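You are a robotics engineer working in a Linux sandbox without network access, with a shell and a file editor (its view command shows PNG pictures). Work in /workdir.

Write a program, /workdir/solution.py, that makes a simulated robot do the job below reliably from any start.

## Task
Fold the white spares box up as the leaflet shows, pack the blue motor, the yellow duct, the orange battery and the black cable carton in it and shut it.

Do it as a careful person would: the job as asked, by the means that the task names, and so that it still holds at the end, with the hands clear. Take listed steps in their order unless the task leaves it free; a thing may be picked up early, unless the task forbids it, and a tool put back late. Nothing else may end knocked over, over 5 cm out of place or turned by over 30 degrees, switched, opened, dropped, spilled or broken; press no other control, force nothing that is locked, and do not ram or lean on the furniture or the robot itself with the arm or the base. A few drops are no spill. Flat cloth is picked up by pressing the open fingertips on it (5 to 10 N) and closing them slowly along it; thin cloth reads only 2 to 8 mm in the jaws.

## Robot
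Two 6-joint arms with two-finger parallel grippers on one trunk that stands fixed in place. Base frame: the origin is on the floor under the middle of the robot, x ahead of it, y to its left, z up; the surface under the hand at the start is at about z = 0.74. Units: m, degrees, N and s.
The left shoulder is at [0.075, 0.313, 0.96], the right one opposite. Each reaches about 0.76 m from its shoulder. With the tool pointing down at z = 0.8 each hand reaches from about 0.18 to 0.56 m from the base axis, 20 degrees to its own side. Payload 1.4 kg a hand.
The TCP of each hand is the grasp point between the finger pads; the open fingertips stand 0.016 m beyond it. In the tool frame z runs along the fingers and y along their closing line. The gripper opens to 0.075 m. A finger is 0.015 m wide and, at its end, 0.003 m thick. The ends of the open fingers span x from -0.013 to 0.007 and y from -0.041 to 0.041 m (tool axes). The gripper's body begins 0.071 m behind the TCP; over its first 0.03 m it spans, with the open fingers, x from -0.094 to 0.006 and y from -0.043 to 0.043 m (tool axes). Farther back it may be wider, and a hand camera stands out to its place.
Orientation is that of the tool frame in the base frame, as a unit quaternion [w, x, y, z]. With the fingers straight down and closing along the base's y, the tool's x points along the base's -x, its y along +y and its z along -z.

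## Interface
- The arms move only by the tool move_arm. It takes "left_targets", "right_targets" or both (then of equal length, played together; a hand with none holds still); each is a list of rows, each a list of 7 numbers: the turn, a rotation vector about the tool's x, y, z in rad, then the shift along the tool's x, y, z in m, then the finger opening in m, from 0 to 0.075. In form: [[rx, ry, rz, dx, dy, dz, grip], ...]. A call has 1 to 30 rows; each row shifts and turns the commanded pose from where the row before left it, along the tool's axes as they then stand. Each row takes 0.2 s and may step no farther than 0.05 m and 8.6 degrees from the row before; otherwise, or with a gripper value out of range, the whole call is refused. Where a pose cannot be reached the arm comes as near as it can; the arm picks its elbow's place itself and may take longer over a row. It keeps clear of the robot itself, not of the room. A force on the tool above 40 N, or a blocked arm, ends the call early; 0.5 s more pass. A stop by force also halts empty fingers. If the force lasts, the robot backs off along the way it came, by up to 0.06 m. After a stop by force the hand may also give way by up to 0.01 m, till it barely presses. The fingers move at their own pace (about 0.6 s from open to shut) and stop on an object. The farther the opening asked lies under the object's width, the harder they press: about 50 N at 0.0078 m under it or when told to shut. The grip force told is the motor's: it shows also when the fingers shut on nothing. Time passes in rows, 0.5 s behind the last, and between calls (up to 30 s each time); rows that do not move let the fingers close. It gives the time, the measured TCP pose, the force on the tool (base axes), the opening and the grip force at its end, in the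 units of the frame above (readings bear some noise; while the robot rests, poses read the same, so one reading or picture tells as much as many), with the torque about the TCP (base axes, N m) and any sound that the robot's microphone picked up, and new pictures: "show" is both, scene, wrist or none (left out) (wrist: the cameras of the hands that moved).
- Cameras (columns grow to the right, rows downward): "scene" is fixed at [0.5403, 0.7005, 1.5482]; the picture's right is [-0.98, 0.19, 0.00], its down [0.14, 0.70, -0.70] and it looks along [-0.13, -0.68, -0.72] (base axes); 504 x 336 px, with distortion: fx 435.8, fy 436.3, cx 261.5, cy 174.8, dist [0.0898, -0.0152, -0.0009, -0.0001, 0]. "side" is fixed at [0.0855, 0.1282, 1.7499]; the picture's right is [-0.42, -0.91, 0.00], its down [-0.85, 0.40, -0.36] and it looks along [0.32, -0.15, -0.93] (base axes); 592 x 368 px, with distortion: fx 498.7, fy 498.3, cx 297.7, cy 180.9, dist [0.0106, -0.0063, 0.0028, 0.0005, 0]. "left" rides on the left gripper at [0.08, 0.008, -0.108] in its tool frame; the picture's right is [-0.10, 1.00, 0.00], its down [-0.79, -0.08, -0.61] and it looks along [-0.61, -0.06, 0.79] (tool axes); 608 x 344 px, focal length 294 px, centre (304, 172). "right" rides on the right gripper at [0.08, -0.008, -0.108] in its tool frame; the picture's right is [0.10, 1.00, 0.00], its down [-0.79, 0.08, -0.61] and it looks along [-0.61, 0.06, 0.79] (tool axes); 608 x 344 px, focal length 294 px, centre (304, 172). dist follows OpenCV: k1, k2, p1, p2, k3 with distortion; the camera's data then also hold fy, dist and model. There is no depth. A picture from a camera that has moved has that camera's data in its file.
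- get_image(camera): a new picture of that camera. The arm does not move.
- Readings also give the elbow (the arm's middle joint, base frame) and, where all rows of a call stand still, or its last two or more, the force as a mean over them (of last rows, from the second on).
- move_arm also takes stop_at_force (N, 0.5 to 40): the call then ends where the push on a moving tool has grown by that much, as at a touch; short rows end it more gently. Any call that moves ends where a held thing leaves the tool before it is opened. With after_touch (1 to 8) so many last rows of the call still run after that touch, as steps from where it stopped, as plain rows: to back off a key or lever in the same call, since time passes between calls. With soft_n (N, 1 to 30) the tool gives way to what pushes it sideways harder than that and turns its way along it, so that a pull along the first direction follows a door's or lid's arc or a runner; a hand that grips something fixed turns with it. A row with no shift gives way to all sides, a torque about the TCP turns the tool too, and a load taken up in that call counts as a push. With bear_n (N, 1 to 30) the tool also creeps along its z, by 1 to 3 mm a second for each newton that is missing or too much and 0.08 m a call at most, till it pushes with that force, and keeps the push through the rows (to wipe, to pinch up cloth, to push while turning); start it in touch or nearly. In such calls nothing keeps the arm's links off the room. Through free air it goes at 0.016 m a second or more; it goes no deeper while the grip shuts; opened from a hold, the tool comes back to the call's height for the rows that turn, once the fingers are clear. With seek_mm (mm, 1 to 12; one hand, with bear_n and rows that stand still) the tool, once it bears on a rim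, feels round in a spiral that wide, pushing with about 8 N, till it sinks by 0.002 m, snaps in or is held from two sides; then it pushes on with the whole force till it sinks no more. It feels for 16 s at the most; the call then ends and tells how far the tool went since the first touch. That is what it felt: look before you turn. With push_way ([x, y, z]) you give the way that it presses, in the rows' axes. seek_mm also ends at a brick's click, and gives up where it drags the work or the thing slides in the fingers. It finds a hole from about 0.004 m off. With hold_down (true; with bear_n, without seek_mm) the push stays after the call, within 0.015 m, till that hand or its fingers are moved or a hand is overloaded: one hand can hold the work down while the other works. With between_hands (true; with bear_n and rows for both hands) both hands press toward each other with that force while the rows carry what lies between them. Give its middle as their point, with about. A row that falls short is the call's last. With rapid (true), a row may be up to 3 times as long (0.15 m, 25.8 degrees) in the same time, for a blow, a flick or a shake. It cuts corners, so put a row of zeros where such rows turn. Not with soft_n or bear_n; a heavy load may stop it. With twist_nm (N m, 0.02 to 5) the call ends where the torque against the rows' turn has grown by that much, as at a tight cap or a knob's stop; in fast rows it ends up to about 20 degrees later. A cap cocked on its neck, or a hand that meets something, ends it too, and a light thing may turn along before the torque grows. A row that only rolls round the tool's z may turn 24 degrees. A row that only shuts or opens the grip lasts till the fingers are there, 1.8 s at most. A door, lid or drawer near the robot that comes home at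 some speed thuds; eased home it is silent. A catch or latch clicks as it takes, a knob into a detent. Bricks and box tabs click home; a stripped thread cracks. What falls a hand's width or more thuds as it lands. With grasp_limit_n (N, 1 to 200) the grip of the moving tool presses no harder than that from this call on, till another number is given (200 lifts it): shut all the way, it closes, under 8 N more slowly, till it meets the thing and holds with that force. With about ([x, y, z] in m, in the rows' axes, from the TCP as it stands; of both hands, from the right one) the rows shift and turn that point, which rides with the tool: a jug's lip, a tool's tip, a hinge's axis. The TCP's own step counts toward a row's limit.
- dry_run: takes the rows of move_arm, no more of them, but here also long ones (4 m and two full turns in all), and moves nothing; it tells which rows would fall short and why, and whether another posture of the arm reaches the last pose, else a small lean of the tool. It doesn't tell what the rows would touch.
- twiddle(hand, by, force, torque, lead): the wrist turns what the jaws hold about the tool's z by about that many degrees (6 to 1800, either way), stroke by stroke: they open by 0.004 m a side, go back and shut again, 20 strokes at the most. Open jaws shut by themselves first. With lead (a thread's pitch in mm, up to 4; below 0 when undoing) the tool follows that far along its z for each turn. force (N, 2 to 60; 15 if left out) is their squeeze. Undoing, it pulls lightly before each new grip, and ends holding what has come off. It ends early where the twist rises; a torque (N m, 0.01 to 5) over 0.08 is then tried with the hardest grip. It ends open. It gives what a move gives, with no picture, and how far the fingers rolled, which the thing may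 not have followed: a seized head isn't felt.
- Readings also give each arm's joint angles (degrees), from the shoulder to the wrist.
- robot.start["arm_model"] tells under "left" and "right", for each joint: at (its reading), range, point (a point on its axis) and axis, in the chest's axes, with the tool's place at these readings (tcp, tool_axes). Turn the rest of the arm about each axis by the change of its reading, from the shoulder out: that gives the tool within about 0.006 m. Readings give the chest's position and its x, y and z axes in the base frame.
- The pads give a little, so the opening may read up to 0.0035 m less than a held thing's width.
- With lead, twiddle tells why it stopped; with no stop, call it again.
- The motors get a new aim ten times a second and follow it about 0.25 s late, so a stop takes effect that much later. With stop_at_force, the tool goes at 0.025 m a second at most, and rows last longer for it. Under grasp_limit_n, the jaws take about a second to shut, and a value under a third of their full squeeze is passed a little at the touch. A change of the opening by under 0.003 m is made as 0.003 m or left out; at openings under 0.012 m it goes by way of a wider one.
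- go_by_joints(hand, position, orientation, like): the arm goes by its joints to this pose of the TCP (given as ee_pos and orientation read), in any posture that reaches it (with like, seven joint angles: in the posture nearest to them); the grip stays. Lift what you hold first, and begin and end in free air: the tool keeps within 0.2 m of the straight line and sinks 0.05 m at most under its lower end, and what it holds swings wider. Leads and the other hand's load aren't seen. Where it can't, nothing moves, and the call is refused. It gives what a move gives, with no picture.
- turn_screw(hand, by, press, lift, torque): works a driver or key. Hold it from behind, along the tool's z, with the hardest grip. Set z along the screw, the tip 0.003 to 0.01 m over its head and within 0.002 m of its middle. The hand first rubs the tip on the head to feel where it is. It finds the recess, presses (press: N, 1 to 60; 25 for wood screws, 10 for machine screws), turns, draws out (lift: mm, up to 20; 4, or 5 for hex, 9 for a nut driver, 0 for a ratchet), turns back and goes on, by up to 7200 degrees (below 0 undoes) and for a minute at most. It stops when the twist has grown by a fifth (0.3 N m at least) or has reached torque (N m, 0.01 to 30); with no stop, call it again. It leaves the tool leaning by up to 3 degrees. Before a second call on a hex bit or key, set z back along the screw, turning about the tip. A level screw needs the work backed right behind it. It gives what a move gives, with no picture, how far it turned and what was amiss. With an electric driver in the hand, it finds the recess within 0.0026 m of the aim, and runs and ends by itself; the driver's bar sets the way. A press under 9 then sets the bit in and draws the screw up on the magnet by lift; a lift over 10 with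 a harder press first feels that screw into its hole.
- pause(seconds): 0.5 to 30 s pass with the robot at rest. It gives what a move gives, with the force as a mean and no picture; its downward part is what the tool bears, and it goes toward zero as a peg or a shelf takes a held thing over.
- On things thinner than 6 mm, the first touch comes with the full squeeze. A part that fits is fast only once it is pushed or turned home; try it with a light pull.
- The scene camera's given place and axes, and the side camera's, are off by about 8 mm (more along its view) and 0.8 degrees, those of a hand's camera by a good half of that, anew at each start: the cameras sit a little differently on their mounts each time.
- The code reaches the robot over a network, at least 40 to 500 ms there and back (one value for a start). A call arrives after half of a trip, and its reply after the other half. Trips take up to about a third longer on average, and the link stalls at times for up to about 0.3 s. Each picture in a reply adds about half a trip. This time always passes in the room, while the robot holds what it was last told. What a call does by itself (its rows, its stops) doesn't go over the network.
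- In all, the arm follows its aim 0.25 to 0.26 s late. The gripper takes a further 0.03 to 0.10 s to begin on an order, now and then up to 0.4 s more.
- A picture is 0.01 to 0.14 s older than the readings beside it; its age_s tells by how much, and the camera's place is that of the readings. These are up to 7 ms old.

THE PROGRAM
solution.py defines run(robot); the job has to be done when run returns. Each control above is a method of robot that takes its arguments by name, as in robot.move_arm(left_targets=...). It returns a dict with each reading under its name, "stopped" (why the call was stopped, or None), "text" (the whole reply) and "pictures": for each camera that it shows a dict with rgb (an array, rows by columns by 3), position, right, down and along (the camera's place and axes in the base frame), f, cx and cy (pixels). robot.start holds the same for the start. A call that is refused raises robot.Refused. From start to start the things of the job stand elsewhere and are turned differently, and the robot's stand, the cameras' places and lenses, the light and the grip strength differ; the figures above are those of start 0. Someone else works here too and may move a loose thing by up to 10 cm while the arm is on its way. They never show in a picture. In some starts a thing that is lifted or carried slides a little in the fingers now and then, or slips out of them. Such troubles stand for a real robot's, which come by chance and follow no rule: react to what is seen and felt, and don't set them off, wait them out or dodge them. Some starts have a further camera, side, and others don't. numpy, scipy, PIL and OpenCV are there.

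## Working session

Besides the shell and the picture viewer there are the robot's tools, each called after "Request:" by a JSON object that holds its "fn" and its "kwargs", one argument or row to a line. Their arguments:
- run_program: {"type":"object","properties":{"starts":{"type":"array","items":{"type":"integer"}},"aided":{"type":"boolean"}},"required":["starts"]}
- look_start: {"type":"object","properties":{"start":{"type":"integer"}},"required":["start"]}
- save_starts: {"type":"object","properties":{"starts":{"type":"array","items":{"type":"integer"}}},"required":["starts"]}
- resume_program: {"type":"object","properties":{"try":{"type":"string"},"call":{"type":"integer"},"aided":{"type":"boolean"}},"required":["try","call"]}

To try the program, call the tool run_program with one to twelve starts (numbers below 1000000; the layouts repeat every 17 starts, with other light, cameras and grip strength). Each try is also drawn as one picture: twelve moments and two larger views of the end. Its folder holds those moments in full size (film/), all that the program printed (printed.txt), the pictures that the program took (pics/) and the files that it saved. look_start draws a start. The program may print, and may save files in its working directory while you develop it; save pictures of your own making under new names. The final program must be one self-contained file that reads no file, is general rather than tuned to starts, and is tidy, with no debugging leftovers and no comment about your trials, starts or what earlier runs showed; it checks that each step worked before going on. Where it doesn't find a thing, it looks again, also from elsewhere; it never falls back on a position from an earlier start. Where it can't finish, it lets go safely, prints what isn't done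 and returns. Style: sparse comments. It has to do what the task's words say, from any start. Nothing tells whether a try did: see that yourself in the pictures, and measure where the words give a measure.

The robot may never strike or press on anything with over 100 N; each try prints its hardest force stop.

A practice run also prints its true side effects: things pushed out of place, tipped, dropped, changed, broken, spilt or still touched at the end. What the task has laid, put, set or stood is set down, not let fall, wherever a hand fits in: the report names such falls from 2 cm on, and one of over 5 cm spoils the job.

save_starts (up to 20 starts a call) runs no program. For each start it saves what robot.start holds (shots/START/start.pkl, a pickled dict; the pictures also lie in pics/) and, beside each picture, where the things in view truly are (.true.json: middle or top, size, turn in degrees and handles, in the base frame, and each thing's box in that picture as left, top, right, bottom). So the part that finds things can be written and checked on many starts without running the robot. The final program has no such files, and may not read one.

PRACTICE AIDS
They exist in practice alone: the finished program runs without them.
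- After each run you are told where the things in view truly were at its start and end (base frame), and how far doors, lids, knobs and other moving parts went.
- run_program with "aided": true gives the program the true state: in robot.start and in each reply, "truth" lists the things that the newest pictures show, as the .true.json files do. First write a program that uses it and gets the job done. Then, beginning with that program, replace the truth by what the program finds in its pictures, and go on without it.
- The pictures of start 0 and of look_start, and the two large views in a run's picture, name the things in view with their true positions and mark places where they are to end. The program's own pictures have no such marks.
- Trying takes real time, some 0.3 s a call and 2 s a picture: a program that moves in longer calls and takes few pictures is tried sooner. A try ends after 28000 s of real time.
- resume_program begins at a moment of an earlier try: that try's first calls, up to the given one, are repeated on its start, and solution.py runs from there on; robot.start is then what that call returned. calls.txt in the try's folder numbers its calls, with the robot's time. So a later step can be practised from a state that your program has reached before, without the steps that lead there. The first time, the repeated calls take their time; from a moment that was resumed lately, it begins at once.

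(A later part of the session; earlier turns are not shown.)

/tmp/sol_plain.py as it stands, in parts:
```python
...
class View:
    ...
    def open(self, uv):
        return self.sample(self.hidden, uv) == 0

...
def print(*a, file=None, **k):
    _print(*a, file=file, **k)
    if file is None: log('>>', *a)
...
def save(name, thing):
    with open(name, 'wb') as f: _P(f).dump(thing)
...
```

```bash
cd /workdir && python3 -c "
from PIL import Image, ImageDraw
import glob
ss=[114,115,116,117,118,119,121,123,125,126]
ims=[]
for s in ss:
    f=sorted(glob.glob(f'runs/088_start{s}/film/*.png'))[-1]
    im=Image.open(f).convert('RGB'); print(s,f,im.size, Image.open(f'runs/088_start{s}/film.png').size)
    im=im.resize((480,int(480*im.size[1]/im.size[0])))
    ImageDraw.Draw(im).text((5,5),str(s),fill=(255,0,0))
    ims.append(im)
w,h=ims[0].size
o=Image.new('RGB',(w*4,h*3))
for i,im in enumerate(ims): o.paste(im,((i%4)*w,(i//4)*h))
o.save('/tmp/ends088.png')
"; for s in 114 115 116 117 118 119 121 123 125 126; do echo == $s; tail -n 4 runs/088_start$s/printed.txt; done
```

```text
114 runs/088_start114/film/11_1212s.png (640, 400) (1280, 1000)
115 runs/088_start115/film/11_1138s.png (640, 400) (1280, 1000)
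116 runs/088_start116/film/11_994s.png (640, 400) (1280, 1000)
117 runs/088_start117/film/11_1495s.png (640, 400) (1280, 1000)
118 runs/088_start118/film/11_1299s.png (640, 400) (1280, 1000)
119 runs/088_start119/film/11_1199s.png (640, 400) (1280, 1000)
121 runs/088_start121/film/11_1119s.png (640, 400) (1280, 1000)
123 runs/088_start123/film/11_1041s.png (640, 400) (1280, 1000)
125 runs/088_start125/film/11_946s.png (640, 400) (1280, 1000)
126 runs/088_start126/film/11_1932s.png (640, 400) (1280, 1000)
== 114
The box is folded, packed and shut.
== 115
Trying to make room: the orange battery has moved.
The box is folded, packed and shut.
== 116
The box is folded, packed and shut.
== 117
Trying to pack the orange battery: the orange battery has moved.
The box is folded, packed and shut.
== 118
Trying to raise the sides: the left side still lies flat.
The box is folded, packed and shut.
== 119
The box is folded, packed and shut.
== 121
The box is folded, packed and shut.
== 123
The box is folded, packed and shut.
== 125
Trying to make room: the blue motor has moved.
The box is folded, packed and shut.
== 126
Trying to shut the lid: the box is not where it was.
Not done: shut the lid.
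```

View /tmp/ends088.png

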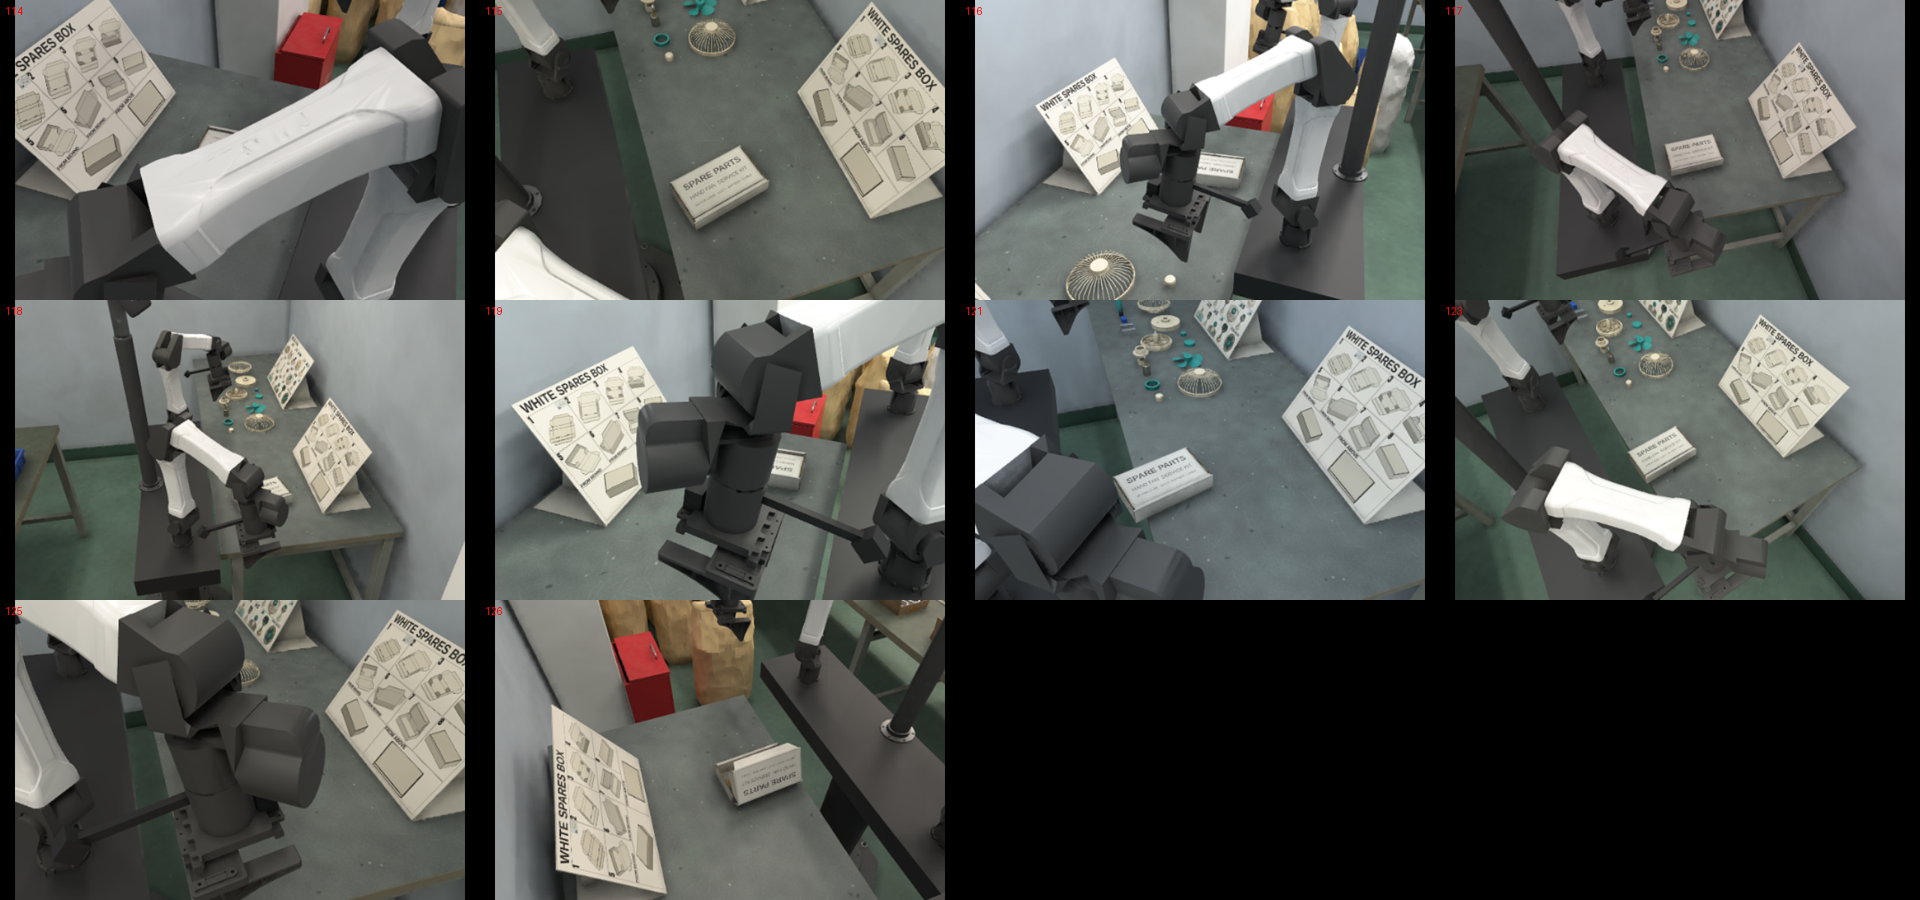

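```bash
cd /workdir && python3 -c "
from PIL import Image, ImageDraw
import glob,re
ss=[114,116,118,123,125,126]
rows=[]
for s in ss:
    fs=sorted(glob.glob(f'runs/088_start{s}/pics/*.png')+glob.glob(f'runs/088_start{s}/pics/*.jpg'),key=lambda p:int(re.findall(r'(\d+)_[a-z]+\.',p.split('/')[-1])[0]) if re.findall(r'(\d+)_[a-z]+\.',p.split('/')[-1]) else -1)
    print(s,len(fs),[f.split('/')[-1] for f in fs[-6:]])
    rows.append([(s,f) for f in fs[-4:]])
o=Image.new('RGB',(480*4,300*len(rows)))
for j,r in enumerate(rows):
    for i,(s,f) in enumerate(r):
        im=Image.open(f).convert('RGB').resize((480,300))
        ImageDraw.Draw(im).text((5,5),f'{s} '+f.split('/')[-1],fill=(255,0,0))
        o.paste(im,(i*480,j*300))
o.save('/tmp/last088.png')
"; cat runs/088_start126/printed.txt
```

```text
114 251 ['845_left.png', '846_right.png', '865_scene.png', '866_side.png', '867_left.png', '868_right.png']
116 235 ['777_left.png', '778_right.png', '801_scene.png', '802_side.png', '803_left.png', '804_right.png']
118 284 ['882_left.png', '883_right.png', '901_scene.png', '902_side.png', '903_left.png', '904_right.png']
123 267 ['885_left.png', '886_right.png', '908_scene.png', '909_side.png', '910_left.png', '911_right.png']
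125 247 ['782_left.png', '783_right.png', '806_scene.png', '807_side.png', '808_left.png', '809_right.png']
126 336 ['1228_left.png', '1229_right.png', '1248_scene.png', '1249_side.png', '1250_left.png', '1251_right.png']
Trying to shut the lid: the box is not where it was.
Not done: shut the lid.
```

View /tmp/last088.png

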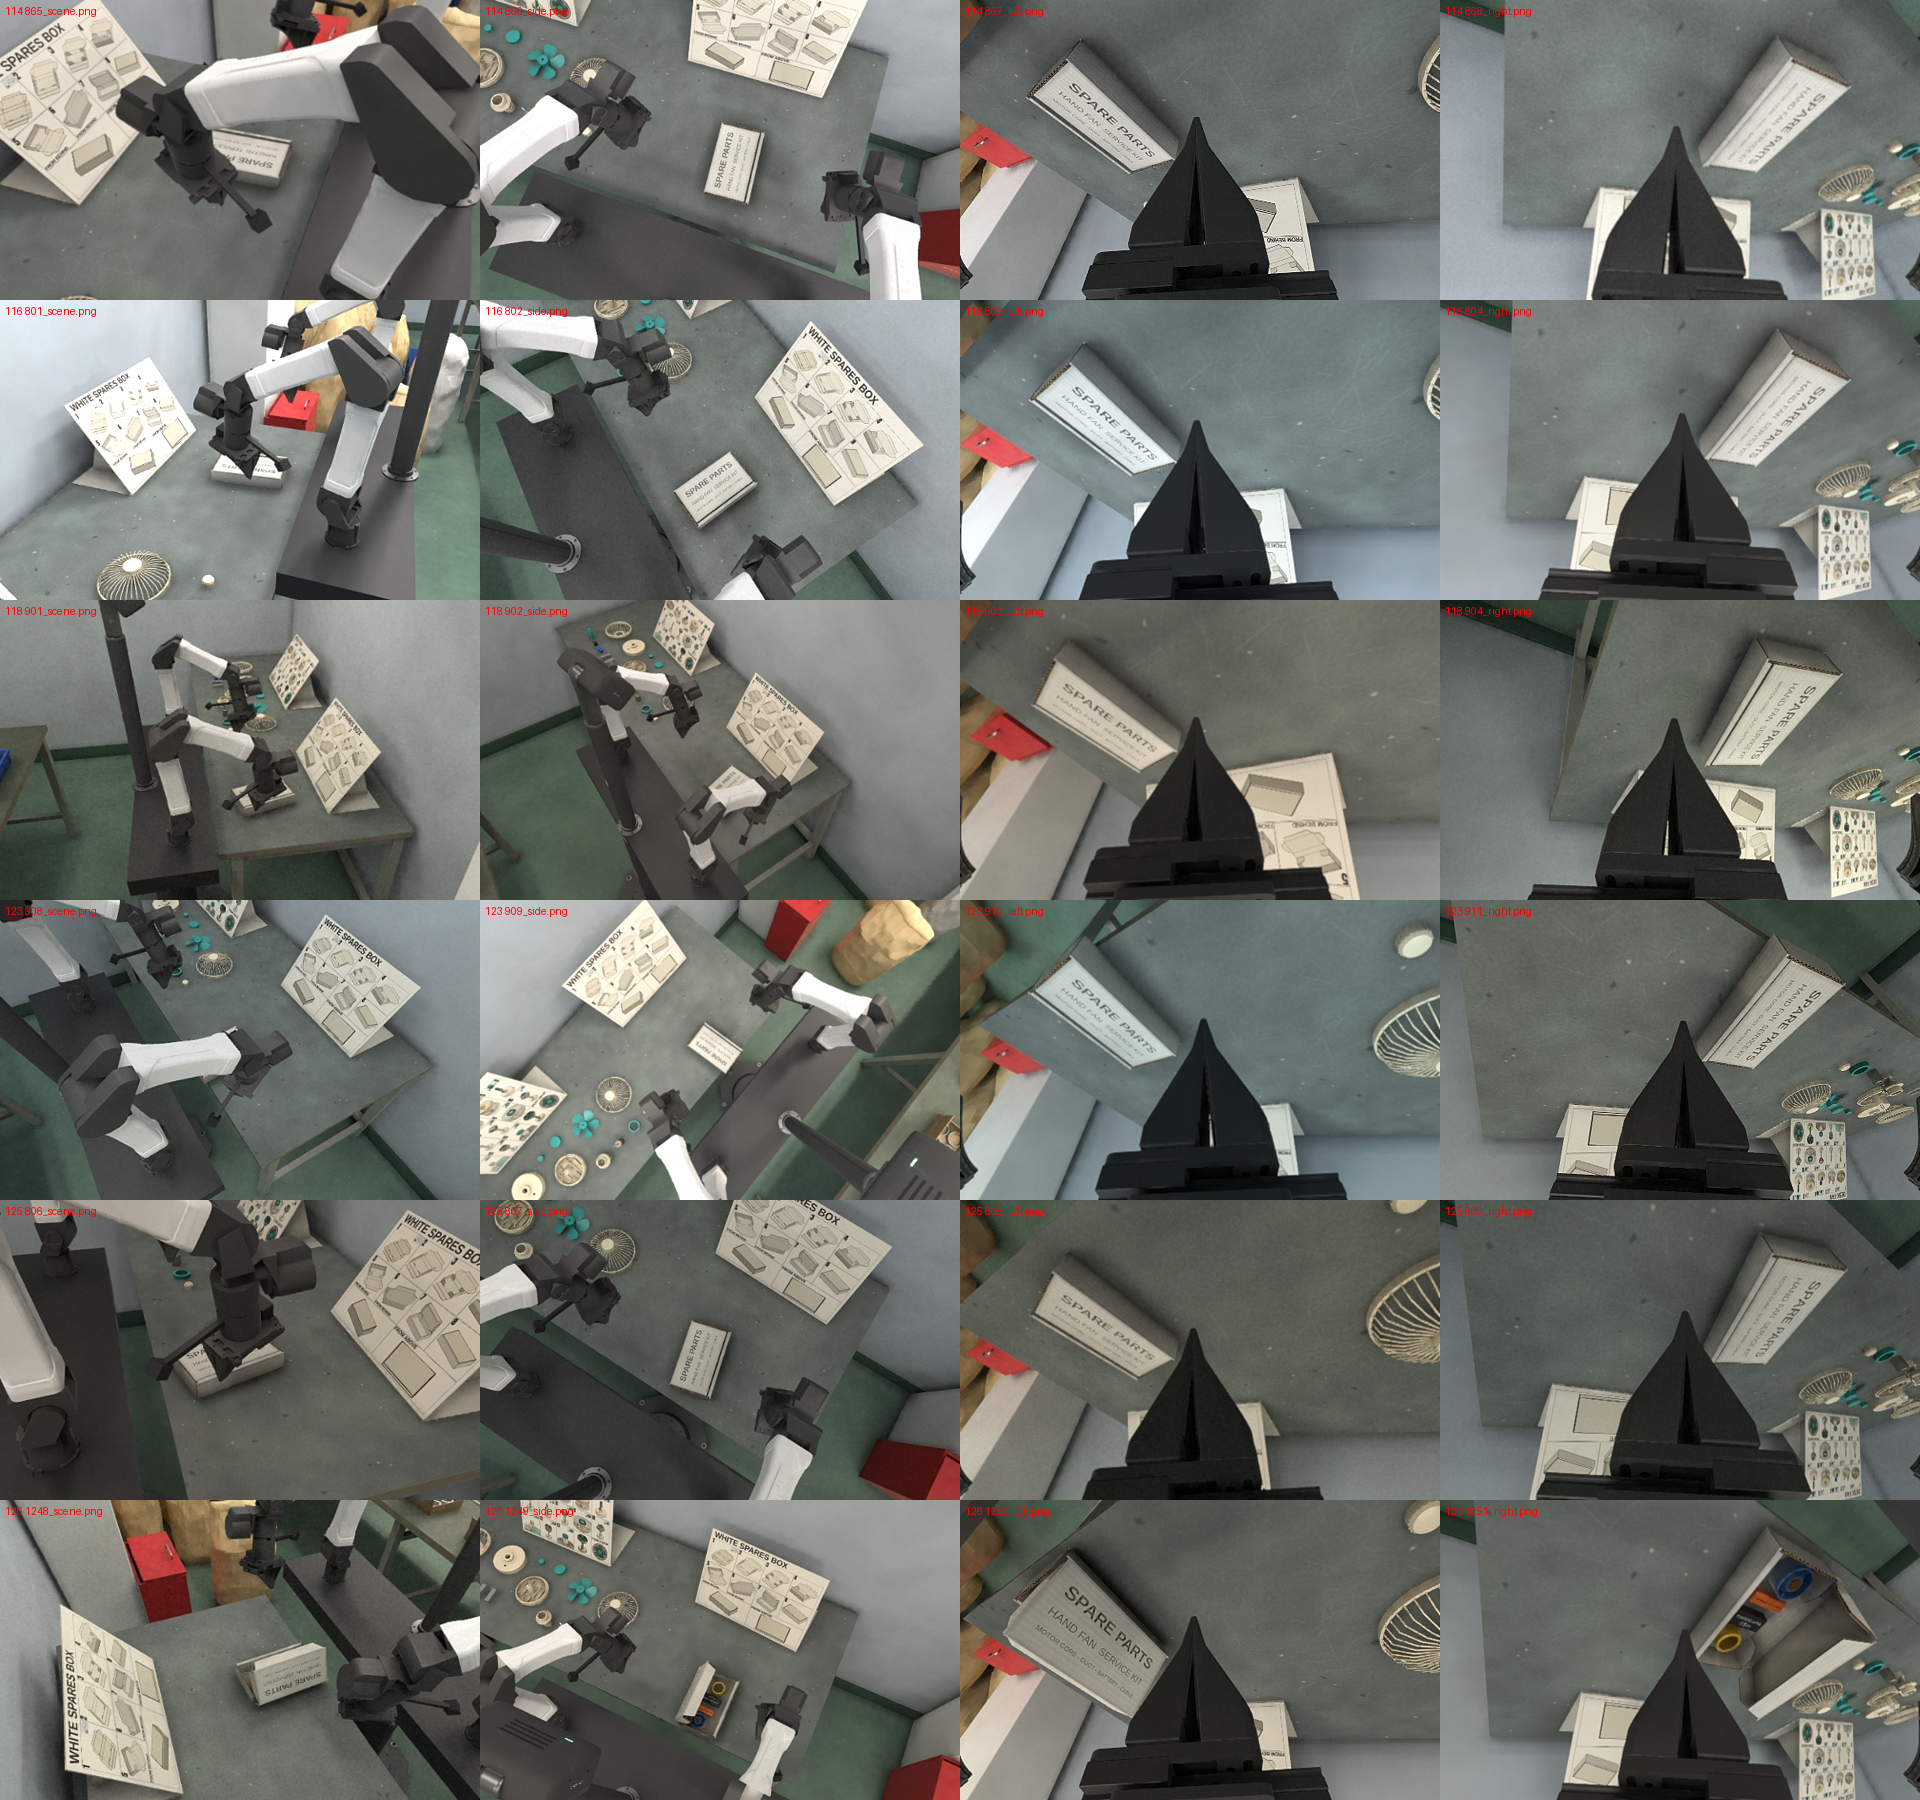

